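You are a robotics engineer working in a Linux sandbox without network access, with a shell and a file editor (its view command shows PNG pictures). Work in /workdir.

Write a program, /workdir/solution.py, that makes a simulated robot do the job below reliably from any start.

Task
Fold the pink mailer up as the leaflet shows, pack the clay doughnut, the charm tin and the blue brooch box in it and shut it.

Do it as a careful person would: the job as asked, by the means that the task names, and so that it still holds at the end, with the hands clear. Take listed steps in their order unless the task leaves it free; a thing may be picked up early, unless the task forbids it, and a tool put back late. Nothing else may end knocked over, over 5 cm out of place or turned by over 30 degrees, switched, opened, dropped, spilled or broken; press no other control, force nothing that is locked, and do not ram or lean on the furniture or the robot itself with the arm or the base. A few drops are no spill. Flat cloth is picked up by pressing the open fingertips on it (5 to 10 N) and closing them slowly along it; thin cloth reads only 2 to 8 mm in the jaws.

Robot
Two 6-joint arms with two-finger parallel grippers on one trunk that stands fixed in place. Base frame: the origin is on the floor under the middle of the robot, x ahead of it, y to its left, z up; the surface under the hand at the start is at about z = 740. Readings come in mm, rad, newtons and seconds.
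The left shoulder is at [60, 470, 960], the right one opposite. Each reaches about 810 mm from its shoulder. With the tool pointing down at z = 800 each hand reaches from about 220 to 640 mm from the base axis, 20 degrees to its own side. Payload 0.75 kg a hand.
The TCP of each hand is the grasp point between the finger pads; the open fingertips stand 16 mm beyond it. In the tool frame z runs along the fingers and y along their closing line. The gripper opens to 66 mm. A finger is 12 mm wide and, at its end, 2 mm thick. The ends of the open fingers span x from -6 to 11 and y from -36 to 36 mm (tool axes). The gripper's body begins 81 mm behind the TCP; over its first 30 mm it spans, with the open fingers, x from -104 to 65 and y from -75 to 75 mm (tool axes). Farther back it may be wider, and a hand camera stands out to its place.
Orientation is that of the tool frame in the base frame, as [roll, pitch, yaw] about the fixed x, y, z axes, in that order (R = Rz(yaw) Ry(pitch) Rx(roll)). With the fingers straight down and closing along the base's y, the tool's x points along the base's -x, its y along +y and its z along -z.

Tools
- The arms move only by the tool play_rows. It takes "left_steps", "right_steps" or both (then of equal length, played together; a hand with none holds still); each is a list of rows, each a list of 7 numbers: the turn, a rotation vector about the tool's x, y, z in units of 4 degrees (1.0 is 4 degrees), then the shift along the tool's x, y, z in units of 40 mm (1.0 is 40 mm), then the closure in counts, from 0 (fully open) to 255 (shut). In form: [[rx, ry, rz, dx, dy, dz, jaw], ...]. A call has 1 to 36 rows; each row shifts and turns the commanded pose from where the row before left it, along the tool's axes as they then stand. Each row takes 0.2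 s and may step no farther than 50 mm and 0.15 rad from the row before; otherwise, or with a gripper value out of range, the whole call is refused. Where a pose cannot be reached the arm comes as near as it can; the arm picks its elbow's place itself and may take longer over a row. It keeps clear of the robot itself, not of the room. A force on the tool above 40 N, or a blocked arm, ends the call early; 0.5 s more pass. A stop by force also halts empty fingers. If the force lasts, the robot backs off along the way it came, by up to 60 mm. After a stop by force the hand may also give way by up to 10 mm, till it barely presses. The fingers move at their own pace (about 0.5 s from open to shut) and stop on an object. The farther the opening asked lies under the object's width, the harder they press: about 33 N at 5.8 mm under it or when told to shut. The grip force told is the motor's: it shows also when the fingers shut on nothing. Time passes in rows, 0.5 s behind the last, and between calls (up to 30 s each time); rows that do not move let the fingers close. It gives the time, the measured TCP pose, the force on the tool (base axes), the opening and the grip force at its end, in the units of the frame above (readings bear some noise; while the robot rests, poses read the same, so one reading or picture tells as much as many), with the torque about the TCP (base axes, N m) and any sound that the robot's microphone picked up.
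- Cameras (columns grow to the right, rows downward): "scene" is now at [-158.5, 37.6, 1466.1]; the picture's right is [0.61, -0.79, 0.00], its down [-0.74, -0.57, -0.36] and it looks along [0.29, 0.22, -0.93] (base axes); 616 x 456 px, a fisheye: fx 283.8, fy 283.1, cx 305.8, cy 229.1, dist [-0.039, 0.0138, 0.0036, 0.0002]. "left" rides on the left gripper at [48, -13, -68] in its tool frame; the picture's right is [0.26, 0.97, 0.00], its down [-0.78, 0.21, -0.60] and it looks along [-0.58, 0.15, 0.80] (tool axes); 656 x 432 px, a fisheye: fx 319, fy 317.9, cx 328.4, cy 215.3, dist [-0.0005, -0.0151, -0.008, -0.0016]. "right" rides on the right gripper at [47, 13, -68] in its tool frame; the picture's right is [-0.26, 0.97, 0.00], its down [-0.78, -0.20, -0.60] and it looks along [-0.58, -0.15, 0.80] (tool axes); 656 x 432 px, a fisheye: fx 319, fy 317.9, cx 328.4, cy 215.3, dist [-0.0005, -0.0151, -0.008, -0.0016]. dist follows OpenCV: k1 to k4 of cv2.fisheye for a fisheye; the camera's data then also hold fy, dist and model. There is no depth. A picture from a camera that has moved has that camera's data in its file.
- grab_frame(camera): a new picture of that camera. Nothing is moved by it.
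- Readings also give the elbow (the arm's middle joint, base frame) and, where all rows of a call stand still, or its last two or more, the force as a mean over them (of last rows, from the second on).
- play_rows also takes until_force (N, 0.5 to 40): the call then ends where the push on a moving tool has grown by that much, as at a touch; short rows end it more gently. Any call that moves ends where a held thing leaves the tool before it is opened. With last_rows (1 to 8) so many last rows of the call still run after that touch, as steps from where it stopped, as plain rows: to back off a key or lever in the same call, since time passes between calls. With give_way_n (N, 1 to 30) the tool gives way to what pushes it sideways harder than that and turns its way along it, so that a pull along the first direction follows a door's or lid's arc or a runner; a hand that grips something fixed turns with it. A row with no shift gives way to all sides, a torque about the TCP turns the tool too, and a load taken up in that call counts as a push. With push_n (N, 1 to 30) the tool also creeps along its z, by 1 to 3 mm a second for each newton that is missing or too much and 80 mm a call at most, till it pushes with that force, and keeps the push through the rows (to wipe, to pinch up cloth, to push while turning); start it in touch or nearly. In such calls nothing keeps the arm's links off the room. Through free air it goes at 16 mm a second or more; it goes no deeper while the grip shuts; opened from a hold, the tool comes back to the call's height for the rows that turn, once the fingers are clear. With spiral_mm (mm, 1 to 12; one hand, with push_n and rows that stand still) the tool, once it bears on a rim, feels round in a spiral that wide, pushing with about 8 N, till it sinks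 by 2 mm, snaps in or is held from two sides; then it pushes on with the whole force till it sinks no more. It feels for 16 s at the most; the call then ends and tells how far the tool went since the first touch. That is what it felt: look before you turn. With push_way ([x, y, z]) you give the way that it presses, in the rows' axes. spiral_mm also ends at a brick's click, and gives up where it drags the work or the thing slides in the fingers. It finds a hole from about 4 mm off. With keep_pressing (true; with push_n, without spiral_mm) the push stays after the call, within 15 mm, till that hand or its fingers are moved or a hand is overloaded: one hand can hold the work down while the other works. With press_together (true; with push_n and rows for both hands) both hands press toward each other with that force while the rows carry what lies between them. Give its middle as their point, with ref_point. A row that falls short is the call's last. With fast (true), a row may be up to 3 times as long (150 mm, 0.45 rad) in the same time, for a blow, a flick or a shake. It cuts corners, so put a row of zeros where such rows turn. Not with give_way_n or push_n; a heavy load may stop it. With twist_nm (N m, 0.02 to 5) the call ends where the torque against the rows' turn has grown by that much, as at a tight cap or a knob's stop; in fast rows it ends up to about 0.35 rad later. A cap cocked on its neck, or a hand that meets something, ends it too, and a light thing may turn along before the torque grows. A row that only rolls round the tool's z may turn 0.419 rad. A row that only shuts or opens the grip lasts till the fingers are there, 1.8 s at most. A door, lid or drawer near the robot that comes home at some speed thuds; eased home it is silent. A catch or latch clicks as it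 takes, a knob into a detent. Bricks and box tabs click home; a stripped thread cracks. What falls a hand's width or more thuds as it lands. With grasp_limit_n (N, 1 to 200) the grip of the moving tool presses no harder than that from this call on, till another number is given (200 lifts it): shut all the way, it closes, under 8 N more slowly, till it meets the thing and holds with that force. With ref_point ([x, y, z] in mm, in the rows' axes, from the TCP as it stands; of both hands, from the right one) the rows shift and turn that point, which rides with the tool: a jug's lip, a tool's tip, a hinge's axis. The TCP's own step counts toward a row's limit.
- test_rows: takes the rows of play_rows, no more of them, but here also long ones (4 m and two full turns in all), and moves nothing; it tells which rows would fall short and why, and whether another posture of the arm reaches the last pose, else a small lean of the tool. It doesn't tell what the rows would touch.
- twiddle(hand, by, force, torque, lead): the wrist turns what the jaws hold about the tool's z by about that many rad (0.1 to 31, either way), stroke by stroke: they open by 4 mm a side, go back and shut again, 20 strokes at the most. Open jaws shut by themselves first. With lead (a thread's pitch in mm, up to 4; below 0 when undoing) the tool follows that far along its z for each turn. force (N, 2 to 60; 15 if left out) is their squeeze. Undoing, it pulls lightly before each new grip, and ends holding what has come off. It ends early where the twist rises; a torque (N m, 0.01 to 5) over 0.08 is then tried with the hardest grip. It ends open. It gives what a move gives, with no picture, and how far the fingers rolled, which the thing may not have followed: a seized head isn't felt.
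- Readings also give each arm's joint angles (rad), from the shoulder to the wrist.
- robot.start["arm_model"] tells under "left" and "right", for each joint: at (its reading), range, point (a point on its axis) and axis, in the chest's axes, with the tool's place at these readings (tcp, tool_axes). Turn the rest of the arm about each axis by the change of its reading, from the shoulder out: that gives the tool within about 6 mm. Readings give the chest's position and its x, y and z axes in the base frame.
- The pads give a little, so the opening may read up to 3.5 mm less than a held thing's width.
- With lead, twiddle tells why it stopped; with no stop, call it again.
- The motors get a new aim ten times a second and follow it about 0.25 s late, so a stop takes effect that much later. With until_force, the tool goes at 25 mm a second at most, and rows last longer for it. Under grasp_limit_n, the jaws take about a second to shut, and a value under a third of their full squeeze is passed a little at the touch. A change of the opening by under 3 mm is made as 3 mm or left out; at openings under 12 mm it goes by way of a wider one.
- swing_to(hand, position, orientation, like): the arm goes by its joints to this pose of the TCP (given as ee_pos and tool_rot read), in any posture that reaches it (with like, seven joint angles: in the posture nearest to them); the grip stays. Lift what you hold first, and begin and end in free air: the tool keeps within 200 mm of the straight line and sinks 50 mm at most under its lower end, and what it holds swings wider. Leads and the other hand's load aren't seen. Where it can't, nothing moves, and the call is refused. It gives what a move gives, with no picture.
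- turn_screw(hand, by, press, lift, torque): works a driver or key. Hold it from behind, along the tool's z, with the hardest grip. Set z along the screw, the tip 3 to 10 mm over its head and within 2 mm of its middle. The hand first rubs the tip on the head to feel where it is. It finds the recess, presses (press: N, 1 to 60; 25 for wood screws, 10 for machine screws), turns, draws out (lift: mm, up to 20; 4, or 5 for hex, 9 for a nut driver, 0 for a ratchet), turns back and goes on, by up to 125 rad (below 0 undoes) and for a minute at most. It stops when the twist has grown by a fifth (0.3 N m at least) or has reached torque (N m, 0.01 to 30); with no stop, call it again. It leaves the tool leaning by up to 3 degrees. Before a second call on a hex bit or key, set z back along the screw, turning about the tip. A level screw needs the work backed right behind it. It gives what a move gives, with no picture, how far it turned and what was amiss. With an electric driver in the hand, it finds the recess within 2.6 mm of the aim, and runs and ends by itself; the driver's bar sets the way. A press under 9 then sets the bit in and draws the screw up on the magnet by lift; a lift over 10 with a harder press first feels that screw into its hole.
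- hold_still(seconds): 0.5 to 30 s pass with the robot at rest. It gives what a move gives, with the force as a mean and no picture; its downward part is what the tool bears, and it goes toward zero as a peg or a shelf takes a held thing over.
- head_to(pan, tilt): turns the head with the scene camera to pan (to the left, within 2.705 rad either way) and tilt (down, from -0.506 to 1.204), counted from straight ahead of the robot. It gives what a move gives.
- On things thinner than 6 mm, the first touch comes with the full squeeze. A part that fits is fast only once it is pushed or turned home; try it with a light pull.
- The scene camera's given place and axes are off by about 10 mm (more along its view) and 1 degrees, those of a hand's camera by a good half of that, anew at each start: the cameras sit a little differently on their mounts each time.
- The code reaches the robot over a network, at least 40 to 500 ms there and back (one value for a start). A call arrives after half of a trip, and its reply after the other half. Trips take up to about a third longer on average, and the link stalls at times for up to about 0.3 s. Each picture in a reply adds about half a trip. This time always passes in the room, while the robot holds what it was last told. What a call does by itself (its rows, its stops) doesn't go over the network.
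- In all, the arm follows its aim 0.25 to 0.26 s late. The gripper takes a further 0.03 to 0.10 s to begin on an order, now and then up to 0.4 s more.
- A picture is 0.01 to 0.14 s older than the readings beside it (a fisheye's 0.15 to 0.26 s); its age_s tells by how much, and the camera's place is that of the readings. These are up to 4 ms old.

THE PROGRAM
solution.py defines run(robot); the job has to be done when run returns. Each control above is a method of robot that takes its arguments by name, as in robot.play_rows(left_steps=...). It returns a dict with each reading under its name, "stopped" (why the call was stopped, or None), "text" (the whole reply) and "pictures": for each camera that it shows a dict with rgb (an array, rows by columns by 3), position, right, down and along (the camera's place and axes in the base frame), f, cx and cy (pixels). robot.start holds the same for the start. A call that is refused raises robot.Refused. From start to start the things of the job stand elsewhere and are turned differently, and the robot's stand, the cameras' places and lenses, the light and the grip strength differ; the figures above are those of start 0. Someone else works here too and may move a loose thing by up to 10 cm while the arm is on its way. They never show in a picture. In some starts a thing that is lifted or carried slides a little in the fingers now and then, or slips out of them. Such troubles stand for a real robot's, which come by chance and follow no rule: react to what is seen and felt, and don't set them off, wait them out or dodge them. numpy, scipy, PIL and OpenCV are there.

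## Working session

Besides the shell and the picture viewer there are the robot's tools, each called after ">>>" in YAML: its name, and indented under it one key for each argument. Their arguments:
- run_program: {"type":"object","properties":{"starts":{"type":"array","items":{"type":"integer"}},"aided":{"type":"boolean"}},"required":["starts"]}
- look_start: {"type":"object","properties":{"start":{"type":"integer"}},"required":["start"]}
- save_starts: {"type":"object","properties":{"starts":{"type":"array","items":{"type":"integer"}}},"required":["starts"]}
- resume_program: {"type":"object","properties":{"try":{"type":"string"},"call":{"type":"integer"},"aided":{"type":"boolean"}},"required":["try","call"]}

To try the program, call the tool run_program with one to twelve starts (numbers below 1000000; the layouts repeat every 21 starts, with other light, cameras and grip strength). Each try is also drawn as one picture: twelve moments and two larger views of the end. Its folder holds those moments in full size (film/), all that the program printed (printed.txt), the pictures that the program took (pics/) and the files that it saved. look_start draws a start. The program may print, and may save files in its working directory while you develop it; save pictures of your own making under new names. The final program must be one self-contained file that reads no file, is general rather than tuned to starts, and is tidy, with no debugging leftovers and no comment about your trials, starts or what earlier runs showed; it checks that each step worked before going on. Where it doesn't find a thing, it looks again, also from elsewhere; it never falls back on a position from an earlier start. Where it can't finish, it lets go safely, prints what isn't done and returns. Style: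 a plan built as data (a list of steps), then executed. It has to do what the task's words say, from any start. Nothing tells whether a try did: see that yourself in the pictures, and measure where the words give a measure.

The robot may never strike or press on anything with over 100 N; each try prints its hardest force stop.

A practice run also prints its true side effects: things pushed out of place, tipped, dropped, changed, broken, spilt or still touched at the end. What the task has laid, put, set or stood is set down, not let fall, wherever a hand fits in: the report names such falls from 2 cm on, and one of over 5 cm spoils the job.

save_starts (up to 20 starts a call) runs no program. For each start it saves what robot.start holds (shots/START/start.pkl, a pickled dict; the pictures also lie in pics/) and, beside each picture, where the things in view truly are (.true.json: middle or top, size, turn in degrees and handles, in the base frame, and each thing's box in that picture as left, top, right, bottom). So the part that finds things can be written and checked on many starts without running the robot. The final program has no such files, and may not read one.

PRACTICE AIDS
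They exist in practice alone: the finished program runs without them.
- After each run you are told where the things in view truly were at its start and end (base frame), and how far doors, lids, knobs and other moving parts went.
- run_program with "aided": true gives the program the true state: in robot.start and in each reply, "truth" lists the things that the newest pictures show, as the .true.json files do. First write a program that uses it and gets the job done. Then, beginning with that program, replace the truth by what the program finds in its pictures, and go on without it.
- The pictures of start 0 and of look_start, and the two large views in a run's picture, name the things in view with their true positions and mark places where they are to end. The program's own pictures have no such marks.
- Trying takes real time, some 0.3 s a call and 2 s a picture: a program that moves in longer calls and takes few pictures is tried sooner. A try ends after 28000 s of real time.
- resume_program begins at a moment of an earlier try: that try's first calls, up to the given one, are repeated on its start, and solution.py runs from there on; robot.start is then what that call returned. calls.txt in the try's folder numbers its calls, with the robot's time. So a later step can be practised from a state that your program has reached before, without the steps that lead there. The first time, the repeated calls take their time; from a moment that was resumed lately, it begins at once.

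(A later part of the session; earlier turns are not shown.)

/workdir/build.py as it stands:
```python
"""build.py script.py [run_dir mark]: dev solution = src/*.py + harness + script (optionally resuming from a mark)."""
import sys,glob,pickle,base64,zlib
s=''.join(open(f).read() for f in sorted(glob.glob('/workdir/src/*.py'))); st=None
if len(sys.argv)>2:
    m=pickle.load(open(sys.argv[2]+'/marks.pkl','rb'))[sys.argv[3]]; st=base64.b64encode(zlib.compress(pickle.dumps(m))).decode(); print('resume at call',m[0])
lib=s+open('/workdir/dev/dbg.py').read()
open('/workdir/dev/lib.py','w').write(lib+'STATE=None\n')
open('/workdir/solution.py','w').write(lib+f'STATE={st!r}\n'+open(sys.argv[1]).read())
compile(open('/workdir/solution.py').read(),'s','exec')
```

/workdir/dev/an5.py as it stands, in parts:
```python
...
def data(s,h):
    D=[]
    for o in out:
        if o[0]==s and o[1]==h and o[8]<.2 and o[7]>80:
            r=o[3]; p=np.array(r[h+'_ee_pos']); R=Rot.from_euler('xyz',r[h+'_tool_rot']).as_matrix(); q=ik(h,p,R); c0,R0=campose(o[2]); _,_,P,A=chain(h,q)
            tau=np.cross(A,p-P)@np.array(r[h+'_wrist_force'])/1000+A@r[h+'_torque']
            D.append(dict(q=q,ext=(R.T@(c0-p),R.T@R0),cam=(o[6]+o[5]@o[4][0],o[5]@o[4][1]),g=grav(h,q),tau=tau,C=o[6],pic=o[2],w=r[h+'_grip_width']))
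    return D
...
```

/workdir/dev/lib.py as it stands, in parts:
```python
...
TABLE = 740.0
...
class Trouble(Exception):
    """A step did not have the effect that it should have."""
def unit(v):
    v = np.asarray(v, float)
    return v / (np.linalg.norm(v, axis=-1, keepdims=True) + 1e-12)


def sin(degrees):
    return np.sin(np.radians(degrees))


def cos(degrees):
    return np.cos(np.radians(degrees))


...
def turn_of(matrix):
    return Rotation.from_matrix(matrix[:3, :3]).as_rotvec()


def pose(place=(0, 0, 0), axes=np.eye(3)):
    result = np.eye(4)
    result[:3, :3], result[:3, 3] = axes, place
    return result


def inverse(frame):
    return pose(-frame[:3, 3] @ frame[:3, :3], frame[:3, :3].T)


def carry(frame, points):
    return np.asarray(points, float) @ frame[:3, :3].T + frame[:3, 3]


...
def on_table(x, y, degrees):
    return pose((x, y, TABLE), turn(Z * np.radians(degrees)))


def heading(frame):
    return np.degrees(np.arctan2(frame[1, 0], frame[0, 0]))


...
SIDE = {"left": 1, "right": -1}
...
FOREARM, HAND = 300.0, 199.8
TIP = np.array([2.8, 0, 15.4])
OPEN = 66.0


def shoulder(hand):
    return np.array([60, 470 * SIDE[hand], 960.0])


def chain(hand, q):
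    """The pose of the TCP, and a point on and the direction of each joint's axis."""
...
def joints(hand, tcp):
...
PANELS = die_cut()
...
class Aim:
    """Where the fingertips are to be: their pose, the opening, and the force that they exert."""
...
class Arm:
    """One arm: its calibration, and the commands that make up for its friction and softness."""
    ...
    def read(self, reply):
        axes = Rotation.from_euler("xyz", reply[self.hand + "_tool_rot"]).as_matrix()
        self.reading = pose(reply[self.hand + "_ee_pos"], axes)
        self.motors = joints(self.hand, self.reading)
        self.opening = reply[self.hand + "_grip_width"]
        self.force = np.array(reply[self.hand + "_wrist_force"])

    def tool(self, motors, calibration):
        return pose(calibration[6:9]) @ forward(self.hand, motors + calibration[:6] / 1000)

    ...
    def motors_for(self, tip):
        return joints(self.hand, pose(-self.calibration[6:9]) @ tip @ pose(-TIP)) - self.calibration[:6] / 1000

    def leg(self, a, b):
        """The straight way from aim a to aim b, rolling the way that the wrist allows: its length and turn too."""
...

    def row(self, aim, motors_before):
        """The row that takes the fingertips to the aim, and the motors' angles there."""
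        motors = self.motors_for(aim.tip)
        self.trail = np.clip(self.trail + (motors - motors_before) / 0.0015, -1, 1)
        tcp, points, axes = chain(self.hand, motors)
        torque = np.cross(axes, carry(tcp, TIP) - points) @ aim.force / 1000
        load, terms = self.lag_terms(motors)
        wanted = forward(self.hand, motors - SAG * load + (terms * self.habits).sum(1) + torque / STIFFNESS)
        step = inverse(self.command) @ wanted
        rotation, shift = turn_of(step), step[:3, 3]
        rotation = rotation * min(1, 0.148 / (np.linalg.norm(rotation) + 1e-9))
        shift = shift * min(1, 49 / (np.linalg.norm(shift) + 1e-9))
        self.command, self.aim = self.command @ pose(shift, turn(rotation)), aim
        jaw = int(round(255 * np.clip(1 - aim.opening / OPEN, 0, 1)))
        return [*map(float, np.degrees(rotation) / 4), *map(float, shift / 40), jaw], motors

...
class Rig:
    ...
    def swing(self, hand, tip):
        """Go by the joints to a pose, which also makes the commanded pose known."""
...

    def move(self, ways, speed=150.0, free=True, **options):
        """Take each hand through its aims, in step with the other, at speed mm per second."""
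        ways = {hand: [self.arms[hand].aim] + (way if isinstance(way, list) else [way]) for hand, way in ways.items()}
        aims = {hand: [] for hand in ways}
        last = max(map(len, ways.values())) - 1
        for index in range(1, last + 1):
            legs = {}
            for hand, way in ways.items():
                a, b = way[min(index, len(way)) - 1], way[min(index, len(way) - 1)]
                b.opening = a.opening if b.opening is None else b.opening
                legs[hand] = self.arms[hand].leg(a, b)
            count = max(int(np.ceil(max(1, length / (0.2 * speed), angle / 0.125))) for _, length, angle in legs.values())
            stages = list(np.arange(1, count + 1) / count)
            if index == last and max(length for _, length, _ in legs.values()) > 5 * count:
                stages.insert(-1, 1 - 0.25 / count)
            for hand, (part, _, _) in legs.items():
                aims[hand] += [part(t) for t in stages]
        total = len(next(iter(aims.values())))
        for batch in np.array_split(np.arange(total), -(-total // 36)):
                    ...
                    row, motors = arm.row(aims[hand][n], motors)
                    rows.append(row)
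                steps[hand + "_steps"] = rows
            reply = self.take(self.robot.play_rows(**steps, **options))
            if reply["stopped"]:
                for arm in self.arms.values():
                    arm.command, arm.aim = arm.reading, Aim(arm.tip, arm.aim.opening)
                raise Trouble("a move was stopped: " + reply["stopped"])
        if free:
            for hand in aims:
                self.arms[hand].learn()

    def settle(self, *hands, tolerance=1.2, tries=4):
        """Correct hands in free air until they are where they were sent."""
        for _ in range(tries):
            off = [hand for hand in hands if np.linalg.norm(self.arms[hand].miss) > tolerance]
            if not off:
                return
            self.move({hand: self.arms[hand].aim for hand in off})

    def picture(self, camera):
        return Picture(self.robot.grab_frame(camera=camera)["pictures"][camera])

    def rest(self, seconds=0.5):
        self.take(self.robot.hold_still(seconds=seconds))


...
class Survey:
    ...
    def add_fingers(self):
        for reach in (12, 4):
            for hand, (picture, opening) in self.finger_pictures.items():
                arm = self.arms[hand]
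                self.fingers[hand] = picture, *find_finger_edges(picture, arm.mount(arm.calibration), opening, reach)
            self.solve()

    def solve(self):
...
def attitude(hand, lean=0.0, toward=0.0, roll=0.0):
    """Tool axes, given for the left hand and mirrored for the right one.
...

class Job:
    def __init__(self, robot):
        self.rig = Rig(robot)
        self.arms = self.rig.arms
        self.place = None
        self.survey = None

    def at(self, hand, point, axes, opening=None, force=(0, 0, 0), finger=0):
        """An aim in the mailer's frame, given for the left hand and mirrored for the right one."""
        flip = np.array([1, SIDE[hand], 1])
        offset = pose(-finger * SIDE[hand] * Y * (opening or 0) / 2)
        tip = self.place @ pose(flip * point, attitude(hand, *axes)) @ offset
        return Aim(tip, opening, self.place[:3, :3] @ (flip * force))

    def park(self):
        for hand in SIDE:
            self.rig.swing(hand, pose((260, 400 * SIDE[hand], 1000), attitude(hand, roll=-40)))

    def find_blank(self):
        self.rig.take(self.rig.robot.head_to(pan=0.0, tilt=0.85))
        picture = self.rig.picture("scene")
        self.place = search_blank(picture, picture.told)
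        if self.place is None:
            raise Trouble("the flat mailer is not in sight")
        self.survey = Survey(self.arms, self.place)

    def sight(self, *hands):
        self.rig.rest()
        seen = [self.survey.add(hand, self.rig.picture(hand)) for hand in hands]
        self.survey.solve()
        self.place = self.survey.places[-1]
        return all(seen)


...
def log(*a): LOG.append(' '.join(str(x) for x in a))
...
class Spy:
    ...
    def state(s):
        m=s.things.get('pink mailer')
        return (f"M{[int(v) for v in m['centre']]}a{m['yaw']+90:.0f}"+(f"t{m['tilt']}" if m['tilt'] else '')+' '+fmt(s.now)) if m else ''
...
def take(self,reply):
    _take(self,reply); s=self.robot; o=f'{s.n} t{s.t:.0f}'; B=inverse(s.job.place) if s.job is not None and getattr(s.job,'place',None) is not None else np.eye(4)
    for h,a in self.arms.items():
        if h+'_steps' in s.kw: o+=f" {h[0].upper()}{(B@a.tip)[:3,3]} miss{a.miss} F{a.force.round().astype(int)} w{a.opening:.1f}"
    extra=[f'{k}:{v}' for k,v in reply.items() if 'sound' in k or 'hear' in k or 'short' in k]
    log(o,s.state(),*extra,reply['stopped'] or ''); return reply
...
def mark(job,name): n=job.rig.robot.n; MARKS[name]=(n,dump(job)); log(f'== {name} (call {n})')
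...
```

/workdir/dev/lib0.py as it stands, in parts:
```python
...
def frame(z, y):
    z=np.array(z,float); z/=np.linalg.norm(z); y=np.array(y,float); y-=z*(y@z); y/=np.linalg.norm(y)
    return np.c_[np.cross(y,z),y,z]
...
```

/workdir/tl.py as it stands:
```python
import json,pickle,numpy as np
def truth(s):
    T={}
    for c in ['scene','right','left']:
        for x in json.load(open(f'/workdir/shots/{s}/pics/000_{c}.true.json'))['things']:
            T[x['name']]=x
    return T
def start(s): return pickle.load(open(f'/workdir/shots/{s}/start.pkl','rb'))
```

```bash
cd /workdir; cat > dev/an14.py <<'E'
import sys; sys.path.insert(0,'dev'); sys.path.insert(0,'.')
from lib import *
import tl, itertools
st=tl.start(3); print(np.array(st['arm_model']['left']['range']).round(2).tolist())
D=pickle.load(open('dev/tests.pkl','rb'))
B=[]
for h,tips,r,why,mm,rad,o in D:
    if 'body' in why and r>1 and mm<12 and rad<0.01:
        t=tips[r].copy(); t[0,3]+=mm; tcp=t@pose(-TIP); B.append((h,tcp,chain(h,joints(h,tcp))))
print(len(B))
G=np.array([p for p in itertools.product(np.linspace(0,1,9),repeat=3) if sum(v in (0,1) for v in p)>=2])
P0=np.array([[-25,-75,-105,25,75,-81],[-104,-25,-145,-55,25,-100],[40,-22,-95,65,22,-62],[-28,-27,-81,30,27,-35],[-30,-30,-200,30,30,-105],[-12,-14,-35,14,14,-10]],float)
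def dist(v,b):
    h,tcp,(f,pts,ax)=b; P=v[6:].reshape(-1,6)
    def d(p):
        dx=p[:,0]-(v[0]+v[1]*(p[:,1]/400)**2); dz=p[:,2]-v[2]
        return (np.hypot(np.maximum(dx,0),np.maximum(dz,0))+np.minimum(np.maximum(dx,dz),0)).min()
    out=[d(carry(tcp,p[:3]+G*(p[3:]-p[:3]))) for p in P]
    out.append(d(pts[2]+np.linspace(0,1,30)[:,None]*(pts[3]-pts[2]))-v[4])
    return np.array(out)-v[3]
v0=np.r_[175,-30,833,15,35,0,P0.ravel()]
for w in (1,0.05):
    f=least_squares(lambda v:np.r_[[dist(v,b).min() for b in B],(v-np.r_[175,-30,833,15,35,0,P0.ravel()])*np.r_[[.03]*6,[w]*P0.size]],v0,loss='soft_l1',f_scale=2,max_nfev=25); v0=f.x
    print(v0[:6]); print(v0[6:].reshape(-1,6)); R=np.array([dist(v0,b) for b in B])
    for k in range(7): print(k,np.sort(R[R.argmin(1)==k,k]).round().astype(int))
E
python3 dev/an14.py
```

```text
[[-3.05, 3.05], [-1.82, 1.22], [0.0, 0.0], [0.03, 3.11], [-3.05, 3.05], [-1.83, 2.2], [-3.05, 3.05]]
128
[192.    0.8 852.6 -15.4  35.    0. ]
[[ -20.7  -75.3 -100.    16.5   75.3  -76.3]
 [-108.2  -24.5 -122.   -55.    24.5 -100.2]
 [  40.   -19.7  -93.7   60.2   16.2  -73.2]
 [ -28.5  -57.3  -80.7   28.    55.9  -33.9]
 [ -30.1  -30.6 -199.3   29.2   28.9 -104.5]
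 [ -12.   -14.   -35.    14.    14.   -10. ]]
0 [-4 -2 -2 -2 -2 -1 -1 -1 -1 -1 -1 -1 -1  0  0  0  0  0  0  0  0  0  0  0  0  0  0  0  1  1  1  1  1  1  1  1  1  1  1  2  2  2 13]
1 [-5 -4 -3 -2 -1  0  0  0  1  1  1  1  3  5]
2 [-9 -7 -7 -7 -6 -4 -4 -3 -2 -2 -2 -2 -1 -1  0  0  0  0  1  1  1  2  2  2  2  3  3  4  4  5]
3 [-6 -5 -3 -3 -2 -2 -2 -2 -2 -1 -1  0  0  0  0  0  0  0  0  1  1  1  1  1  1  1  1  1  2  2  2  2  3  3  3 10 12]
4 [-2 -2 -1  5]
5 []
6 []
[195.5   0.6 849.3 -13.4  35.    0. ]
[[ -15.4  -70.9  -97.5   12.8   71.3  -74.7]
 [-108.9  -23.6 -112.7  -55.    21.1 -105.3]
 [  40.   -14.7  -88.7   56.7   12.4  -70.6]
 [ -24.4  -54.1  -87.1   22.7   52.2  -32.2]
 [ -24.9  -31.3 -192.    25.1   25.8  -98.5]
 [ -12.   -14.   -35.    14.    14.   -10. ]]
0 [-4 -2 -2 -1 -1 -1 -1 -1 -1  0  0  0  0  0  0  0  0  0  0  0  0  0  0  0  0  0  0  0  0  1  1  1  1  1  1  1  1  1  1  1  1 14]
1 [-4 -2 -2 -1  0  0  0  0  0  0  1  1  1  1  2]
2 [-7 -6 -6 -6 -5 -5 -3 -2 -2 -2 -1 -1 -1  0  0  1  1  1  1  1  1  2  2  2  2  3  3  3  3  3  5]
3 [-5 -4 -4 -3 -2 -2 -2 -1 -1 -1 -1 -1 -1 -1 -1  0  0  0  0  1  1  1  1  1  1  1  1  1  2  2  2  2  2  3  9 11]
4 [-1  0  0  1]
5 []
6 []
```

```bash
cd /workdir; for s in 13 15 19; do grep -E '^3[0-5] ' runs/015_start$s/log.txt | cut -c1-190; done; grep -E '^(29|3[0-9]|4[0-9]) ' runs/014_start34/log.txt | grep 'w0.0' | cut -c1-190; head -22 dev/s6.py | tail -12
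```

```text
30 t53 R[   1.4 -178.7  190.5] miss[0.6 0.8 0.5] F[ 0  1 -4] w66.0 M[334, 77, 741]a-10  
31 t57 L[127.7  60.5  21.9] miss[-2.1  0.9  1.9] F[-4  4  3] w0.0 R[  -1.3 -119.6   19.9] miss[-1.2  0.6 -0.1] F[-2 -4  3] w0.0 M[334, 77, 741]a-10  
32 t58 L[128.8  59.6   7.2] miss[-1.2 -0.2  0.2] F[-5  4 10] w0.0 R[  -1.3 -119.1    7.4] miss[-1.2  1.1  0.4] F[-4 -7 12] w0.0 M[334, 77, 741]a-10  
33 t62 L[72.6 68.6 11.4] miss[2.1 2.9 4.4] F[5 0 3] w0.0 R[ 123.5 -149.2    7.4] miss[-1.5  1.1  0.4] F[-6 -2  9] w0.0 M[342, 32, 742]a23  
34 t64 L[68.9 63.8 49.3] miss[-2.4 -1.1 -0.7] F[ 3 -3 -6] w0.0 R[ 125.6 -150.9   50.1] miss[ 0.3 -0.9  0.1] F[ 3  2 -5] w0.0 M[342, 32, 742]a23  
35 t67 L[113.9 102.  150.8] miss[1.7 1.3 0.8] F[-4  3 -2] w66.0 R[ -79.2 -128.4  150. ] miss[ 1.8  0.7 -0. ] F[ 0  1 -4] w66.0 M[342, 32, 742]a23  
30 t54 R[ -72.8 -227.   191.2] miss[-0.8  0.4  1.2] F[ 1  1 -5] w65.9 M[356, 134, 741]a4  
31 t58 L[130.3  60.5  19.8] miss[ 0.3  0.5 -0.2] F[-4  2  3] w0.0 R[  -1.  -119.8   18.4] miss[-1.   0.1 -1.6] F[-3 -4  2] w0.0 M[356, 134, 741]a4  
32 t60 L[129.8  59.5   7.3] miss[-0.1 -0.6  0.3] F[-1  2 11] w0.0 R[  -0.1 -118.9    7.4] miss[-0.2  1.1  0.4] F[-2 -3  9] w0.0 M[356, 134, 741]a4  
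33 t64 L[47.6 -6.1  8. ] miss[-6.1 -1.3  1. ] F[ 4 -2  0] w0.0 R[  56.1 -230.8    6.8] miss[ 0.9 -3.5 -0.2] F[1 3 0] w0.0 M[343, 29, 742]a30  
34 t66 L[50.5 -5.7 49.5] miss[-3.2 -0.7 -0.5] F[ 4 -3 -4] w0.0 R[  56.4 -230.    47.4] miss[ 1.2 -2.7 -2.6] F[ 3  2 -5] w0.0 M[343, 28, 742]a30  
35 t69 L[112.4 102.6 151.4] miss[0.2 0.9 1.4] F[-2  1 -2] w65.6 R[ -79.3 -125.   150.7] miss[-0.4  3.3  0.7] F[ 0  1 -5] w65.6 M[343, 28, 742]a30  
30 t57 R[ -12.3 -191.1  190.6] miss[-0.8  0.7  0.6] F[-5 -6 -2] w65.9 M[290, 93, 741]a7  
31 t61 L[130.5  58.4  20.3] miss[ 0.7 -1.6  0.3] F[-3  4  3] w0.0 R[   1.3 -115.5   22.6] miss[0.8 4.6 2.6] F[-3 -4  3] w0.0 M[290, 93, 741]a7  
32 t63 L[129.5  60.5   5.6] miss[-0.5  0.4 -1.4] F[-3  2  7] w0.0 R[   2.1 -117.3   10.8] miss[1.8 2.9 3.8] F[-2 -6 13] w0.0 M[291, 95, 741]a7  
33 t68 L[126.2  24.2   5.8] miss[-0.9  1.3 -1.2] F[-4  6  7] w0.0 R[ 115.  -198.8    6.4] miss[-1.1  0.1 -0.6] F[-7 -3 10] w0.0 M[341, 24, 742]a32  
34 t70 L[127.1  22.3  51.7] miss[ 0.2 -0.4  1.7] F[ 3 -3 -6] w0.0 R[ 117.2 -201.2   49.1] miss[ 1.4 -2.  -0.9] F[ 2  2 -5] w0.0 M[342, 23, 742]a32  
35 t72 L[110.6 102.9 151.4] miss[-1.5 -0.1  1.4] F[-3  2 -3] w65.9 R[ -79.8 -127.4  152.1] miss[0.7 1.1 2.1] F[-1  0 -5] w65.7 M[342, 23, 742]a32  
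    for h in SIDE: log(job.arms[h].calibration)
    h='left'; ax=(10,-90,0)
    rig.move({h:[job.at(h,(35,0,100),ax),job.at(h,(35,0,20),(0,0,0))]}); rig.settle(h); ax=(0,0,0)
    rig.move({h:[job.at(h,(35,0,3),ax),job.at(h,(35,0,3),ax,force=(0,0,-6))]},25,False)
    job.place=WORKPLACE
    rig.move({h:job.at(h,(35,0,3),ax,force=(0,0,-6))},40,False)
    rig.move({h:[job.at(h,(35,0,3),ax),job.at(h,(35,0,40),ax)]},50)
    job.survey.places.append(WORKPLACE)
    for p,a in (((20,150,150),(10,-90,-90)),((0,150,60),(45,-90,0)),((0,130,60),(45,-90,-180))):
        rig.move({h:job.at(h,p,a) for h in SIDE}); rig.settle(*SIDE)
        log(job.sight(*SIDE),job.place[:3,3],heading(job.place),job.survey.solve())
        for h in SIDE: log(job.arms[h].calibration)
```

```bash
cd /workdir; python3 - <<'E'
import re
a=open('src/a_geom.py').read()
a+='''def hand_parts(opening):
    """The corners of the blocks that make up a hand, in the tool's frame."""
    def block(near, far):
        return np.array([(x, y, z) for xs, ys, z in (near, far) for x in xs for y in ys], float)

    parts = [block((xs, (-half, half), zs[0]), (xs, (-half, half), zs[1])) for xs, half, zs in (
        ((-25, 25), 75, (-81, -105)), ((-108, -25), 25, (-100, -145)),
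        ((38, 65), 22, (-62, -95)), ((-32, 32), 32, (-105, -HAND)))]
    tip, knuckle = ((-2.2, 7.8), (0, 1.8), 15.4), ((-21, 21), (5, 26), -38)
    for finger in block(tip, knuckle), block(((-21, 30), (5, 26), -38), ((-28, 28), (5, 27), -81)):
        parts += [(finger + Y * opening / 2) * (1, s, 1) for s in (1, -1)]
    return parts


def hand_points(opening):
    """Points along the edges of those blocks."""
    edges = [(a, a | bit) for a in range(8) for bit in (1, 2, 4) if not a & bit]
    return np.concatenate([np.linspace(part[a], part[b], 6) for part in hand_parts(opening) for a, b in edges])


OPEN_HAND = hand_points(OPEN)


def leeway(hand, tip):
    """How far, in mm, a pose of the fingertips is from the robot's deck and from the arm's limits."""
    tcp = tip @ pose(-TIP)
    q, points = joints(hand, tcp), carry(tcp, OPEN_HAND)
    return min(np.maximum(points[:, 0] - DECK_EDGE, points[:, 2] - DECK_TOP).min(),
               600 - np.linalg.norm(carry(tcp, -HAND * Z) - shoulder(hand)),
               300 * (1.2 - q[1]), 300 * (3.05 - q[2]), 80 * (3 - abs(q[3])), 80 * (3 - abs(q[5])),
               150 * (q[4] - 0.08), 150 * (2.15 - q[4]))


'''
a=a.replace("OPEN = 66.0\n","OPEN = 66.0\nDECK_EDGE, DECK_TOP = 180.0, 840.0\n")
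open('src/a_geom.py','w').write(a)
d=open('src/d_rig.py').read()
d=d.replace('''    def row(self, aim, motors_before):''','''    def curve(self, a, b):
        """Like leg, but with every joint turning evenly."""
        first, last = self.motors_for(a.tip), self.motors_for(b.tip)

        def part(t):
            return Aim(self.tool(first + t * (last - first), self.calibration) @ pose(TIP), b.opening)

        tips = [part(t).tip for t in np.linspace(0, 1, 9)]
        steps = [inverse(one) @ other for one, other in zip(tips, tips[1:])]
        return (part, 8 * max(np.linalg.norm(step[:3, 3]) for step in steps),
                max(8 * max(np.linalg.norm(turn_of(step)) for step in steps), np.abs(last - first).max() / 2))

    def row(self, aim, motors_before):''')
d=d.replace("def move(self, ways, speed=150.0, free=True, **options):","def move(self, ways, speed=150.0, free=True, curved=False, **options):")
d=d.replace("legs[hand] = self.arms[hand].leg(a, b)","legs[hand] = (Arm.curve if curved else Arm.leg)(self.arms[hand], a, b)")
d=d.replace('''        if free:
            for hand in aims:''','''            if "out of reach" in reply["text"]:
                for hand in aims:
                    self.swing(hand, pose(5 * Z) @ self.arms[hand].tip)
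                raise Trouble("a pose was out of reach")
        if free:
            for hand in aims:''')
open('src/d_rig.py','w').write(d)
g=open('dev/dbg.py').read()
g=g.replace("extra=[f'{k}:{v}' for k,v in reply.items() if 'sound' in k or 'hear' in k or 'short' in k]",
"extra=[l[:220] for l in reply['text'].split('\\n') if not l.startswith(('t:','left_','right_','chest','head p','left joints','right joints','truth','stopped'))]")
open('dev/dbg.py','w').write(g)
e=open('src/e_job.py').read()
e=e.replace('''class Job:''','''def easiest(hand, points, rolls=range(-210, 91, 15), wanted=25.0):
    """The most upright attitude in which a hand has leeway at all these points of the base frame."""
    def rating(axes):
        room = min(leeway(hand, pose(point, attitude(hand, *axes))) for point in points)
        return min(room, wanted) - 0.3 * axes[0] - 0.01 * abs(axes[2] + 60)

    leans = [(0, 0)] + [(lean, toward) for lean in (8, 16, 24, 32, 40) for toward in (-130, -95, -60, -25)]
    return max(((lean, toward, roll) for lean, toward in leans for roll in rolls), key=rating)


class Job:''')
open('src/e_job.py','w').write(e)
E
cat > dev/s1.py <<'E'
def slide(job,goal,spots):
    rig=job.rig; start=job.place
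    ps=[on_table(*(start[:2,3]+t*(goal-start)[:2,3]),heading(start)+t*(heading(goal)-heading(start))) for t in np.linspace(0,1.1,7)]
    ax={h:easiest(h,[carry(p,(*spots[h],3)) for p in ps[::3]]) for h in SIDE}; log(ax)
    def A(h,place,z,f=(0,0,0)): return Aim(pose(carry(place,(*spots[h],z+3*sin(ax[h][0]))),attitude(h,*ax[h])),0,f)
    rig.move({h:A(h,start,90) for h in SIDE},200,curved=True)
    rig.move({h:A(h,start,18) for h in SIDE})
    rig.move({h:[A(h,start,4),A(h,start,4,(0,0,-4))] for h in SIDE},30,False)
    def drag(h,a,b): return 2.0*unit(carry(b,(*spots[h],0))-carry(a,(*spots[h],0)))-4*Z
    rig.move({h:[A(h,b,4,drag(h,a,b)) for a,b in zip(ps,ps[1:])] for h in SIDE},50,False)
    rig.move({h:[A(h,ps[-1],4),A(h,ps[-1],50)] for h in SIDE},50)
    job.place=goal
def setup(job,goal=on_table(360,0,0)):
    rig=job.rig
    job.park(); job.find_blank(); log(job.place[:3,3],heading(job.place))
    for h in SIDE:
        for p,a in (((20,70,190),(0,0,-60)),((0,80,110),(25,-100,-150)),((60,60,110),(25,-130,-20)),((30,90,90),(30,-10,-90))):
            y=np.clip(job.place[1,3]*SIDE[h]+p[1],30,400)*SIDE[h]
            rig.move({h:Aim(pose((max(job.place[0,3],300)+p[0],y,TABLE+p[2]),attitude(h,*a)),OPEN)},200,curved=True)
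            log(job.sight(h),job.arms[h].calibration,job.place[:3,3],heading(job.place))
        rig.move({h:Aim(pose((300,(400 if h=='left' else 100)*SIDE[h],930),attitude(h,0,0,-60)))},200,curved=True)
    job.survey.add_fingers(); job.place=job.survey.places[-1]
    def view(p,a):
        rig.move({h:Aim(pose((p[0],p[1]*SIDE[h],TABLE+p[2]),attitude(h,*a)),OPEN) for h in SIDE},200,curved=True)
        log(job.sight(*SIDE),job.place[:3,3],heading(job.place),job.survey.solve())
    for k in range(3):
        slide(job,goal,{'left':(30,120),'right':(30,-150)})
        job.survey.places.append(job.place); view((370,150,150),(10,-90,-90))
        if np.linalg.norm((job.place-goal)[:2,3])<10 and abs(heading(job.place)-heading(goal))<4: break
    view((350,150,70),(45,-95,0))
    for h in SIDE: log('cal',job.arms[h].calibration)
    rig.picture('scene'); rig.rest()
    mark(job,'flat')
E
cp dev/s1.py dev/s9.py; cat >> dev/s9.py <<'E'
def script(job):
    setup(job)
    rig=job.rig; S=rig.robot; ao=(45,-100,-100)
    def res(tag,*names): log('RES',h[0],tag,[round(S.folds.get(n if n in PANELS else h+' '+n,-99),1) for n in names],(inverse(job.place)@job.arms[h].tip@pose(Y*33*SIDE[h]*fi))[:3,3],job.arms[h].miss,S.state()[:18])
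    def hold(o,p):
        rig.move({o:job.at(o,(*p,80),ao,60)},curved=True); rig.move({o:job.at(o,(*p,25),ao,60)})
        rig.move({o:[job.at(o,(*p,7),ao),job.at(o,(*p,7),ao,force=(0,0,-14))]},25,False)
    def A(y,z,f=(0,0,0),lean=15):
        if fi==1: return job.at(h,(x0,y,z),(lean,-90,0),66,f,1)
        return job.at(h,(-y,x0,z),(lean,0,-90),66,(-f[1],0,f[2]),-1)
    def touch(e,push,lean):
        rig.move({h:A(e+8,60,lean=lean)},curved=True); rig.move({h:A(e+8,12,lean=lean)}); rig.settle(h,tolerance=2.5)
        rig.move({h:[A(e+5,0,lean=lean),A(e+5,0,(0,0,-1.5),lean)]},25,False)
        rig.move({h:[A(e,0,(0,-1,-1),lean),A(e,0,(0,-push,-0.5),lean)]},12,False)
    def E(c,r,a,push,lean): return A(c+r*cos(a)+1.5*sin(a),2+r*sin(a)-1.5*cos(a),(0,-push*cos(a),-push*sin(a)),lean)
    def lift(c,r,steps,push,lean,N):
        touch(c+r,push,lean); res(f'touch lean{lean} push{push}',*N); last=0
        for a in steps:
            if a==last: rig.rest(3); res('  +3s',*N); continue
            rig.move({h:[E(c,r,t,push,lean) for t in np.linspace(last,a,2+int((a-last)/6))[1:]]},30,False); last=a; res(f'{a}',*N)
            if a>10 and sum(S.folds.get(n if n in PANELS else h+' '+n,9) for n in N)<a/4: break
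        rig.move({h:A(c+r+10,r*sin(last)+5,lean=lean)},60,False); res('rest',*N)
    h,o,fi,x0='left','right',-1,55; hold(o,(-10,60))
    for lean,push in ((8,3.5),(0,3.5),(14,3.5)):
        lift(56.5,53,(4,8,8,12,18,18,25,35,50),push,lean,('front',))
        if S.folds['front']>5: break
    C=('outer','top','inner'); fi=1
    for h,o,lean in (('left','right',15),('right','left',40)):
        if h=='right': hold(o,(0,45))
        x0=0; lift(145,55,(6,6,15,15,30,30,45),3.5,lean,C)
        rig.move({h:A(210,20,lean=50)},curved=True); rig.move({h:[A(210,4,lean=50),A(188,5,lean=50)]},60,False)
        P=lambda a,r=98:A(88+r*cos(a),1.5+r*sin(a),lean=np.interp(a,(40,100),(50,15)))
        rig.move({h:[P(a,100-a/4) for a in (15,30,45,60,75,90,100,110)]},60,False); res('max',*C); rig.rest(10)
        rig.move({h:[P(a,75) for a in (90,75,60,45)]+[A(200,110)]},100,False); res('rest',*C); rig.picture(h)
        rig.move({h:[A(190,130),A(110,130),A(110,90),A(160,60),A(185,30),A(188,4)]},100,False); res('neg',*C); rig.rest(5);  rig.picture(h)
        rig.move({h:[A(188,30),A(160,60),A(120,90),A(120,130),A(200,130)]},100,False); res('rest',*C)
        x0=85; N=('back ear',)
        lift(85,52.7,(15,15,45),3.5,lean,N)
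        P=lambda a,r=42:A(85+r*cos(a)+1.5*sin(a),1.5+r*sin(a)-1.5*cos(a),lean=np.interp(a,(40,100),(50,15)))
        rig.move({h:[A(148,15,lean=50),A(148,5,lean=50),P(8)]},60,False)
        rig.move({h:[P(t) for t in np.linspace(10,178,15)]},80,False); res('max',*N); rig.rest(10)
        rig.move({h:[P(t) for t in np.linspace(170,60,8)]},100,False); res('rest',*N)
        rig.move({h:A(150,130),o:[job.at(o,(0,45,100),ao),job.at(o,(0,180,130),ao)]})
    rig.picture('scene')
E
python3 build.py dev/s9.py; python3 - <<'E'
import sys; sys.path.insert(0,'/workdir/dev'); sys.path.insert(0,'/workdir')
from lib import *
import tl
j=object.__new__(Job); j.place=on_table(360,0,0)
for p,a,f in (((-118,55,0),(14,0,-90),-1),((-118,55,0),(0,0,-90),-1),((-10,60,7),(45,-100,-100),0),((0,180,130),(45,-100,-100),0),((0,210,4),(50,-90,0),1),((0,210,4),(40,-90,0),1),((85,148,4),(40,-90,0),1),((85,148,4),(50,-90,0),1),((85,43,4),(15,-90,0),1),((-10,150,70),(45,-95,0),0)):
    t=j.at('left',p,a,66,finger=f).tip; print(p,a,round(leeway('left',t)),np.degrees(joints('left',t@pose(-TIP))))
w=99
for s in range(21):
    m=tl.truth(s)['pink mailer']; c=m['centre']
    for h in SIDE:
        for p,a in (((20,70,190),(0,0,-60)),((0,80,110),(25,-100,-150)),((60,60,110),(25,-130,-20)),((30,90,90),(30,-10,-90))):
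            y=np.clip(c[1]*SIDE[h]+p[1],30,400)*SIDE[h]; l=leeway(h,pose((max(c[0],300)+p[0],y,TABLE+p[2]),attitude(h,*a)))
            if l<10: print(s,h,p,round(l))
E
```

```text
(-118, 55, 0) (14, 0, -90) -4 [-68.8  37.4  95.8  19.2  43.3   7.5]
(-118, 55, 0) (0, 0, -90) 20 [-62.8  40.7  89.5   0.   49.8  27.2]
(-10, 60, 7) (45, -100, -100) 61 [-39.7  40.7 104.8 -79.7  38.6 128.1]
(0, 180, 130) (45, -100, -100) 75 [-23.5  15.9 118.  -60.1  52.4 117.9]
(0, 210, 4) (50, -90, 0) 108 [-21.   31.6 125.5 -90.3  45.6  59.6]
(0, 210, 4) (40, -90, 0) 82 [-25.9  28.6 123.4 -79.1  36.1  44.2]
(85, 148, 4) (40, -90, 0) 91 [-28.3  40.   97.7 -62.8  39.5  21.2]
(85, 148, 4) (50, -90, 0) 106 [-24.7  41.5 100.8 -78.7  45.2  38.5]
(85, 43, 4) (15, -90, 0) 41 [-46.1  56.4  56.4 -12.4  56.9 -40.3]
(-10, 150, 70) (45, -95, 0) 98 [-28.8  24.4 120.8 -75.4  41.9  33.7]
10 right (20, 70, 190) -17
10 right (60, 60, 110) -19
20 left (0, 80, 110) 6
20 left (30, 90, 90) 10
```

```bash
cd /workdir; sed -i 's/goal=on_table(360,0,0)/goal=on_table(372,0,0)/' dev/s1.py dev/s9.py; sed -i 's/((8,3.5),(0,3.5),(14,3.5))/((8,3.5),(0,3.5),(-10,3.5))/' dev/s9.py; python3 build.py dev/s9.py
```

```text
(no output)
```

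>>> run_program:
  starts: [13,14,15]
  aided: true

```text
start 13: the program ran to its end; ended at 133 s after 82 calls; force stops 1, the hardest at 40 N; side effects: mailer is still touched; picture: runs/018_start13/film.png
truly, at the start (base frame, mm): pink mailer middle [334.0, 77.0, 741.0], turned -100.0 degrees; clay doughnut middle [431.0, -231.0, 749.0], turned 68.0 degrees; pink mailer inside top [338.0, 76.0, 743.0], turned -100.0 degrees; charm tin middle [610.0, -134.0, 750.0], turned -156.0 degrees; blue brooch box middle [458.0, 366.0, 750.0], turned 113.0 degrees; pink mailer left outer wall middle [354.0, 190.0, 741.0], turned to -0.0 degrees (shut 90.0, open 0.0); pink mailer left front ear middle [272.0, 198.0, 741.0], turned to -0.0 degrees (shut 90.0, open 0.0); pink mailer right inner wall middle [305.0, -95.0, 741.0], turned to 0.0 degrees (shut 90.0, open 0.0); pink mailer right wall top middle [310.0, -66.0, 741.0], turned to 0.0 degrees (shut 90.0, open 0.0); pink mailer left wall top middle [359.0, 219.0, 741.0], turned to 0.0 degrees (shut 90.0, open 0.0); pink mailer right outer wall middle [315.0, -37.0, 741.0], turned to -0.0 degrees (shut 90.0, open 0.0); pink mailer right back ear middle [396.0, -45.0, 741.0], turned to 0.0 degrees (shut 90.0, open 0.0); pink mailer front wall middle [253.0, 91.0, 741.0], turned to 0.0 degrees (shut 90.0, open 0.0); pink mailer left inner wall middle [364.0, 248.0, 741.0], turned to 0.0 degrees (shut 90.0, open 0.0); pink mailer left back ear middle [433.0, 171.0, 741.0], turned to 0.0 degrees (shut 90.0, open 0.0); pink mailer back wall middle [416.0, 63.0, 741.0], turned to -0.0 degrees (shut 90.0, open 0.0)
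truly, at the end (base frame, mm): pink mailer middle [381.0, -1.0, 741.0], turned -92.0 degrees; clay doughnut middle [431.0, -231.0, 749.0], turned 68.0 degrees; pink mailer inside top [385.0, -1.0, 743.0], turned -92.0 degrees; charm tin middle [610.0, -134.0, 750.0], turned -156.0 degrees; blue brooch box middle [458.0, 366.0, 750.0], turned 113.0 degrees; pink mailer right outer wall middle [378.0, -116.0, 742.0], turned to 0.0 degrees (shut 90.0, open 0.0); pink mailer front wall middle [299.0, 1.0, 742.0], turned to 0.2 degrees (shut 90.0, open 0.0); pink mailer left front ear middle [303.0, 111.0, 742.0], turned to 0.0 degrees (shut 90.0, open 0.0); pink mailer right wall top middle [377.0, -146.0, 742.0], turned to -0.1 degrees (shut 90.0, open 0.0); pink mailer right front ear middle [297.0, -108.0, 742.0], turned to 0.0 degrees (shut 90.0, open 0.0); pink mailer right back ear middle [460.0, -113.0, 742.0], turned to 0.0 degrees (shut 90.0, open 0.0); pink mailer right inner wall middle [376.0, -175.0, 742.0], turned to 0.1 degrees (shut 90.0, open 0.0); pink mailer left outer wall middle [385.0, 114.0, 742.0], turned to 0.0 degrees (shut 90.0, open 0.0); pink mailer back wall middle [464.0, -3.0, 742.0], turned to 0.0 degrees (shut 90.0, open 0.0); pink mailer left wall top middle [386.0, 144.0, 742.0], turned to 0.1 degrees (shut 90.0, open 0.0); pink mailer left inner wall middle [386.0, 173.0, 742.0], turned to -0.0 degrees (shut 90.0, open 0.0)
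truly, parts that move: pink mailer left outer wall turns from 90 (shut) to 0 (open) degrees: -0 at the start, -0 to -0 on the way, 0 at the end; pink mailer left front ear turns from 90 (shut) to 0 (open) degrees: -0 at the start, -0 to -0 on the way, 0 at the end; pink mailer right inner wall turns from 90 (shut) to 0 (open) degrees: 0 at the start, 0 to 0.1 on the way, 0.1 at the end; pink mailer right wall top turns from 90 (shut) to 0 (open) degrees: 0 at the start, -0.1 to 0 on the way, -0.1 at the end; pink mailer left wall top turns from 90 (shut) to 0 (open) degrees: 0 at the start, 0 to 0.1 on the way, 0.1 at the end; pink mailer right outer wall turns from 90 (shut) to 0 (open) degrees: -0 at the start, -0 to -0 on the way, 0 at the end; pink mailer right back ear turns from 90 (shut) to 0 (open) degrees: 0 at the start, 0 to 0 on the way, 0 at the end; pink mailer front wall turns from 90 (shut) to 0 (open) degrees: 0 at the start, 0 to 1.8 on the way, 0.2 at the end

start 14: the program ran to its end; ended at 144 s after 91 calls; force stops 1, the hardest at 40 N; side effects: mailer is still touched; picture: runs/018_start14/film.png
truly, at the start (base frame, mm): pink mailer middle [292.0, 147.0, 741.0], turned -102.0 degrees; clay doughnut middle [493.0, -169.0, 749.0], turned -81.0 degrees; pink mailer inside top [296.0, 146.0, 743.0], turned -102.0 degrees; charm tin middle [614.0, -92.0, 750.0], turned -176.0 degrees; blue brooch box middle [521.0, 400.0, 750.0], turned 31.0 degrees; pink mailer right back ear middle [348.0, 22.0, 741.0], turned to 0.0 degrees (shut 90.0, open 0.0); pink mailer right inner wall middle [255.0, -24.0, 741.0], turned to 0.0 degrees (shut 90.0, open 0.0); pink mailer right wall top middle [261.0, 5.0, 741.0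], turned to 0.0 degrees (shut 90.0, open 0.0); pink mailer right lid wing middle [433.0, 17.0, 741.0], turned to 0.0 degrees (shut 90.0, open 0.0); pink mailer right outer wall middle [267.0, 34.0, 741.0], turned to -0.0 degrees (shut 90.0, open 0.0); pink mailer left back ear middle [395.0, 236.0, 741.0], turned to 0.0 degrees (shut 90.0, open 0.0); pink mailer left outer wall middle [317.0, 259.0, 741.0], turned to -0.0 degrees (shut 90.0, open 0.0); pink mailer left wall top middle [323.0, 288.0, 741.0], turned to 0.0 degrees (shut 90.0, open 0.0); pink mailer left inner wall middle [329.0, 317.0, 741.0], turned to 0.0 degrees (shut 90.0, open 0.0); pink mailer back wall middle [373.0, 129.0, 741.0], turned to -0.0 degrees (shut 90.0, open 0.0); pink mailer lid middle [453.0, 112.0, 741.0], turned to -0.0 degrees (shut 90.0, open 0.0)
truly, at the end (base frame, mm): pink mailer middle [372.0, 3.0, 741.0], turned -95.0 degrees; clay doughnut middle [493.0, -169.0, 749.0], turned -81.0 degrees; pink mailer inside top [376.0, 3.0, 743.0], turned -95.0 degrees; charm tin middle [638.0, -102.0, 750.0], turned -177.0 degrees; blue brooch box middle [521.0, 400.0, 750.0], turned 31.0 degrees; pink mailer right outer wall middle [362.0, -111.0, 742.0], turned to 0.0 degrees (shut 90.0, open 0.0); pink mailer front wall middle [290.0, 10.0, 742.0], turned to 0.6 degrees (shut 90.0, open 0.0); pink mailer left front ear middle [300.0, 119.0, 742.0], turned to 0.0 degrees (shut 90.0, open 0.0); pink mailer right wall top middle [359.0, -141.0, 742.0], turned to -0.1 degrees (shut 90.0, open 0.0); pink mailer right front ear middle [281.0, -99.0, 742.0], turned to 0.0 degrees (shut 90.0, open 0.0); pink mailer right back ear middle [444.0, -113.0, 742.0], turned to 0.0 degrees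 (shut 90.0, open 0.0); pink mailer right inner wall middle [357.0, -170.0, 742.0], turned to 0.1 degrees (shut 90.0, open 0.0); pink mailer left outer wall middle [382.0, 118.0, 742.0], turned to 0.0 degrees (shut 90.0, open 0.0); pink mailer back wall middle [455.0, -4.0, 742.0], turned to 0.0 degrees (shut 90.0, open 0.0); pink mailer left wall top middle [384.0, 147.0, 742.0], turned to 0.1 degrees (shut 90.0, open 0.0); pink mailer left inner wall middle [387.0, 177.0, 742.0], turned to -0.0 degrees (shut 90.0, open 0.0)
truly, parts that move: pink mailer right back ear turns from 90 (shut) to 0 (open) degrees: 0 at the start, 0 to 0 on the way, 0 at the end; pink mailer right inner wall turns from 90 (shut) to 0 (open) degrees: 0 at the start, 0 to 0.1 on the way, 0.1 at the end; pink mailer right wall top turns from 90 (shut) to 0 (open) degrees: 0 at the start, -0.1 to 0 on the way, -0.1 at the end; pink mailer right lid wing turns from 90 (shut) to 0 (open) degrees: 0 at the start, 0 to 0 on the way, 0 at the end; pink mailer right outer wall turns from 90 (shut) to 0 (open) degrees: -0 at the start, -0 to -0 on the way, 0 at the end; pink mailer left back ear turns from 90 (shut) to 0 (open) degrees: 0 at the start, 0 to 0.1 on the way, 0.1 at the end; pink mailer left outer wall turns from 90 (shut) to 0 (open) degrees: -0 at the start, -0 to -0 on the way, 0 at the end; pink mailer left wall top turns from 90 (shut) to 0 (open) degrees: 0 at the start, 0 to 0.1 on the way, 0.1 at the end

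start 15: the program ran to its end; ended at 138 s after 82 calls; force stops 1, the hardest at 40 N; side effects: mailer is still touched; mailer front is still touched; picture: runs/018_start15/film.png
truly, at the start (base frame, mm): pink mailer middle [356.0, 134.0, 741.0], turned -86.0 degrees; clay doughnut middle [551.0, -220.0, 749.0], turned -62.0 degrees; pink mailer inside top [360.0, 134.0, 743.0], turned -86.0 degrees; charm tin middle [616.0, -73.0, 750.0], turned 147.0 degrees; blue brooch box middle [564.0, 353.0, 750.0], turned -15.0 degrees; pink mailer right inner wall middle [367.0, -40.0, 741.0], turned to 0.0 degrees (shut 90.0, open 0.0); pink mailer right wall top middle [365.0, -11.0, 741.0], turned to 0.0 degrees (shut 90.0, open 0.0); pink mailer right outer wall middle [363.0, 19.0, 741.0], turned to -0.0 degrees (shut 90.0, open 0.0); pink mailer right front ear middle [281.0, 19.0, 741.0], turned to -0.0 degrees (shut 90.0, open 0.0); pink mailer right back ear middle [444.0, 30.0, 741.0], turned to 0.0 degrees (shut 90.0, open 0.0); pink mailer front wall middle [273.0, 128.0, 741.0], turned to 0.0 degrees (shut 90.0, open 0.0); pink mailer left front ear middle [267.0, 238.0, 741.0], turned to -0.0 degrees (shut 90.0, open 0.0); pink mailer left outer wall middle [348.0, 248.0, 741.0], turned to -0.0 degrees (shut 90.0, open 0.0); pink mailer left wall top middle [346.0, 278.0, 741.0], turned to 0.0 degrees (shut 90.0, open 0.0); pink mailer right lid wing middle [527.0, 48.0, 741.0], turned to 0.0 degrees (shut 90.0, open 0.0); pink mailer back wall middle [439.0, 139.0, 741.0], turned to -0.0 degrees (shut 90.0, open 0.0)
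truly, at the end (base frame, mm): pink mailer middle [379.0, 1.0, 741.0], turned -90.0 degrees; pink mailer inside top [383.0, 1.0, 743.0], turned -90.0 degrees; charm tin middle [616.0, -94.0, 750.0], turned 149.0 degrees; blue brooch box middle [564.0, 353.0, 750.0], turned -15.0 degrees; pink mailer right outer wall middle [379.0, -114.0, 742.0], turned to 0.0 degrees (shut 90.0, open 0.0); pink mailer front wall middle [297.0, 1.0, 742.0], turned to 0.0 degrees (shut 90.0, open 0.0); pink mailer left front ear middle [298.0, 111.0, 742.0], turned to 0.0 degrees (shut 90.0, open 0.0); pink mailer right wall top middle [379.0, -144.0, 742.0], turned to -0.1 degrees (shut 90.0, open 0.0); pink mailer right front ear middle [297.0, -109.0, 742.0], turned to 0.0 degrees (shut 90.0, open 0.0); pink mailer right back ear middle [460.0, -109.0, 742.0], turned to 0.0 degrees (shut 90.0, open 0.0); pink mailer right inner wall middle [378.0, -174.0, 742.0], turned to 0.1 degrees (shut 90.0, open 0.0); pink mailer left outer wall middle [380.0, 116.0, 742.0], turned to 0.1 degrees (shut 90.0, open 0.0); pink mailer back wall middle [462.0, 0.0, 742.0], turned to 0.0 degrees (shut 90.0, open 0.0); pink mailer left wall top middle [380.0, 145.0, 742.0], turned to 0.1 degrees (shut 90.0, open 0.0); pink mailer left inner wall middle [380.0, 175.0, 742.0], turned to -0.0 degrees (shut 90.0, open 0.0); pink mailer right lid wing middle [544.0, -96.0, 742.0], turned to 0.0 degrees (shut 90.0, open 0.0)
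truly, parts that move: pink mailer right inner wall turns from 90 (shut) to 0 (open) degrees: 0 at the start, 0 to 0.1 on the way, 0.1 at the end; pink mailer right wall top turns from 90 (shut) to 0 (open) degrees: 0 at the start, -0.1 to 0 on the way, -0.1 at the end; pink mailer right outer wall turns from 90 (shut) to 0 (open) degrees: -0 at the start, -0 to -0 on the way, 0 at the end; pink mailer right front ear turns from 90 (shut) to 0 (open) degrees: -0 at the start, -0 to -0 on the way, 0 at the end; pink mailer right back ear turns from 90 (shut) to 0 (open) degrees: 0 at the start, 0 to 0 on the way, 0 at the end; pink mailer front wall turns from 90 (shut) to 0 (open) degrees: 0 at the start, 0 to 1.8 on the way, 0 at the end; pink mailer left front ear turns from 90 (shut) to 0 (open) degrees: -0 at the start, -0 to -0 on the way, 0 at the end; pink mailer left outer wall turns from 90 (shut) to 0 (open) degrees: -0 at the start, -0 to 0.1 on the way, 0.1 at the end
```

```bash
cd /workdir; for d in runs/018_*; do echo $d; grep -E '^RES|Trouble|Error|^\{' $d/log.txt | cut -c1-150; done
```

```text
runs/018_start13
{'left': (0, 0, -60), 'right': (0, 0, -60)}
{'left': (0, 0, -60), 'right': (0, 0, -60)}
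RES l touch lean8 push3.5 [0.0] [-110.3   53.6    2.2] [-0.8 -1.9  2.1] M[379, -1, 741]a-1
RES l 4 [0.4] [-104.5   56.6    3. ] [ 5.   2.1 -1.2] M[380, -1, 741]a-1
RES l 8 [1.8] [-104.2   57.2    4.7] [ 5.   2.4 -3.3] M[381, -1, 741]a-2
RES l   +3s [1.5] [-103.9   57.7    6.3] [ 5.3  2.8 -1.7] M[381, -1, 741]a-2
RES l 12 [0.9] [-93.5  59.   11.7] [15.2  4.9  0.3] M[381, -1, 741]a-2
RES l rest [0.9] [-119.1   56.9   14.1] [ 0.4  2.  -1.9] M[381, -1, 741]a-2
RES l touch lean0 push3.5 [0.9] [-104.4   53.5    4.8] [ 5.1 -1.1  4.8] M[381, -1, 741]a-2
RES l 4 [0.9] [-103.5   56.4    4.8] [6.  1.6 0.6] M[381, -1, 741]a-2
RES l 8 [0.9] [-94.9  59.6   8.9] [14.3  5.3  1.3] M[381, -1, 741]a-2
RES l   +3s [0.9] [-94.8  59.4   9.5] [14.4  5.1  1.8] M[381, -1, 741]a-2
RES l 12 [0.9] [-95.   59.7  10.9] [13.7  5.4 -0.4] M[381, -1, 741]a-2
RES l rest [0.9] [-118.7   54.2   16.7] [ 0.8 -0.6  0.6] M[381, -1, 741]a-2
    raise Trouble("a move was stopped: " + reply["stopped"])
<run_path>.Trouble: a move was stopped: stopped in row 4 (left hand): the force on the tool passed its limit at 40 N (the readings are from after the 
runs/018_start14
{'left': (0, 0, -60), 'right': (0, 0, -60)}
{'left': (0, 0, -60), 'right': (0, 0, -60)}
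{'left': (0, 0, -60), 'right': (0, 0, -60)}
RES l touch lean8 push3.5 [0.0] [-106.7   56.7    1.1] [2.9 1.6 1. ] M[370, 3, 741]a-4 
RES l 4 [2.1] [-105.9   57.3    3.3] [ 3.7  2.2 -0.9] M[371, 3, 741]a-5 
RES l 8 [0.9] [-98.7  58.5  10.5] [10.7  3.4  2.8] M[371, 3, 741]a-5 
RES l   +3s [0.9] [-96.5  58.5  11.7] [12.9  3.3  4.1] M[371, 3, 741]a-5 
RES l 12 [0.9] [-97.   59.6  12.4] [11.9  4.6  1. ] M[371, 3, 741]a-5 
RES l rest [0.9] [-120.2   54.3   16.9] [-0.8 -0.8  0.9] M[371, 3, 741]a-5 
RES l touch lean0 push3.5 [0.9] [-104.8   52.5    3.5] [ 4.6 -2.5  3.6] M[372, 3, 741]a-5 
RES l 4 [0.9] [-104.4   56.1    4. ] [5.1 1.  0. ] M[372, 3, 741]a-5 
RES l 8 [0.9] [-98.   60.4   7.6] [11.6  5.4 -0.1] M[372, 3, 741]a-5 
RES l   +3s [0.9] [-97.7  60.    8.4] [11.9  4.9  0.7] M[372, 3, 741]a-5 
RES l 12 [0.9] [-97.   59.8  11.2] [12.   4.7 -0.1] M[372, 3, 741]a-5 
RES l rest [0.9] [-119.3   54.7   16.6] [ 0.2 -0.4  0.6] M[372, 3, 741]a-5 
    raise Trouble("a move was stopped: " + reply["stopped"])
<run_path>.Trouble: a move was stopped: stopped in row 4 (left hand): the force on the tool passed its limit at 40 N (the readings are from after the 
runs/018_start15
{'left': (0, 0, -60), 'right': (0, 0, -60)}
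{'left': (0, 0, -60), 'right': (0, 0, -60)}
RES l touch lean8 push3.5 [0.0] [-112.6   54.1    1.9] [-3.1 -1.6  1.8] M[376, 0, 741]a1 
RES l 4 [1.8] [-104.7   56.6    3.6] [ 4.8  1.9 -0.6] M[378, 0, 741]a0 f
RES l 8 [1.0] [-98.7  59.2   8.8] [10.4  4.9  1.1] M[378, 0, 741]a0 f
RES l   +3s [1.0] [-96.7  59.9   9.6] [12.3  5.7  1.9] M[378, 0, 741]a0 f
RES l 12 [1.0] [-96.7  58.7  12.8] [11.8  4.7  1.4] M[378, 0, 741]a0 f
RES l rest [1.0] [-120.2   54.8   16.6] [-0.7 -0.3  0.6] M[378, 1, 741]a0 f
RES l touch lean0 push3.5 [1.0] [-106.5   53.1    4.1] [ 3.  -1.5  4.1] M[379, 0, 741]a0 f
RES l 4 [0.9] [-103.2   55.6    4.4] [6.3 1.2 0.3] M[379, 1, 741]a0 f
RES l 8 [0.9] [-96.1  58.8   7.4] [13.   4.9 -0.2] M[379, 1, 741]a0 f
RES l   +3s [0.9] [-95.8  59.    8.3] [13.3  5.1  0.6] M[379, 1, 741]a0 f
RES l 12 [0.9] [-95.9  58.7  12.5] [12.6  4.7  1.2] M[379, 1, 741]a0 f
RES l rest [0.9] [-120.8   54.7   16. ] [-1.3 -0.2  0. ] M[379, 1, 741]a0 f
    raise Trouble("a move was stopped: " + reply["stopped"])
<run_path>.Trouble: a move was stopped: stopped in row 4 (left hand): the force on the tool passed its limit at 40 N (the readings are from after the 
```

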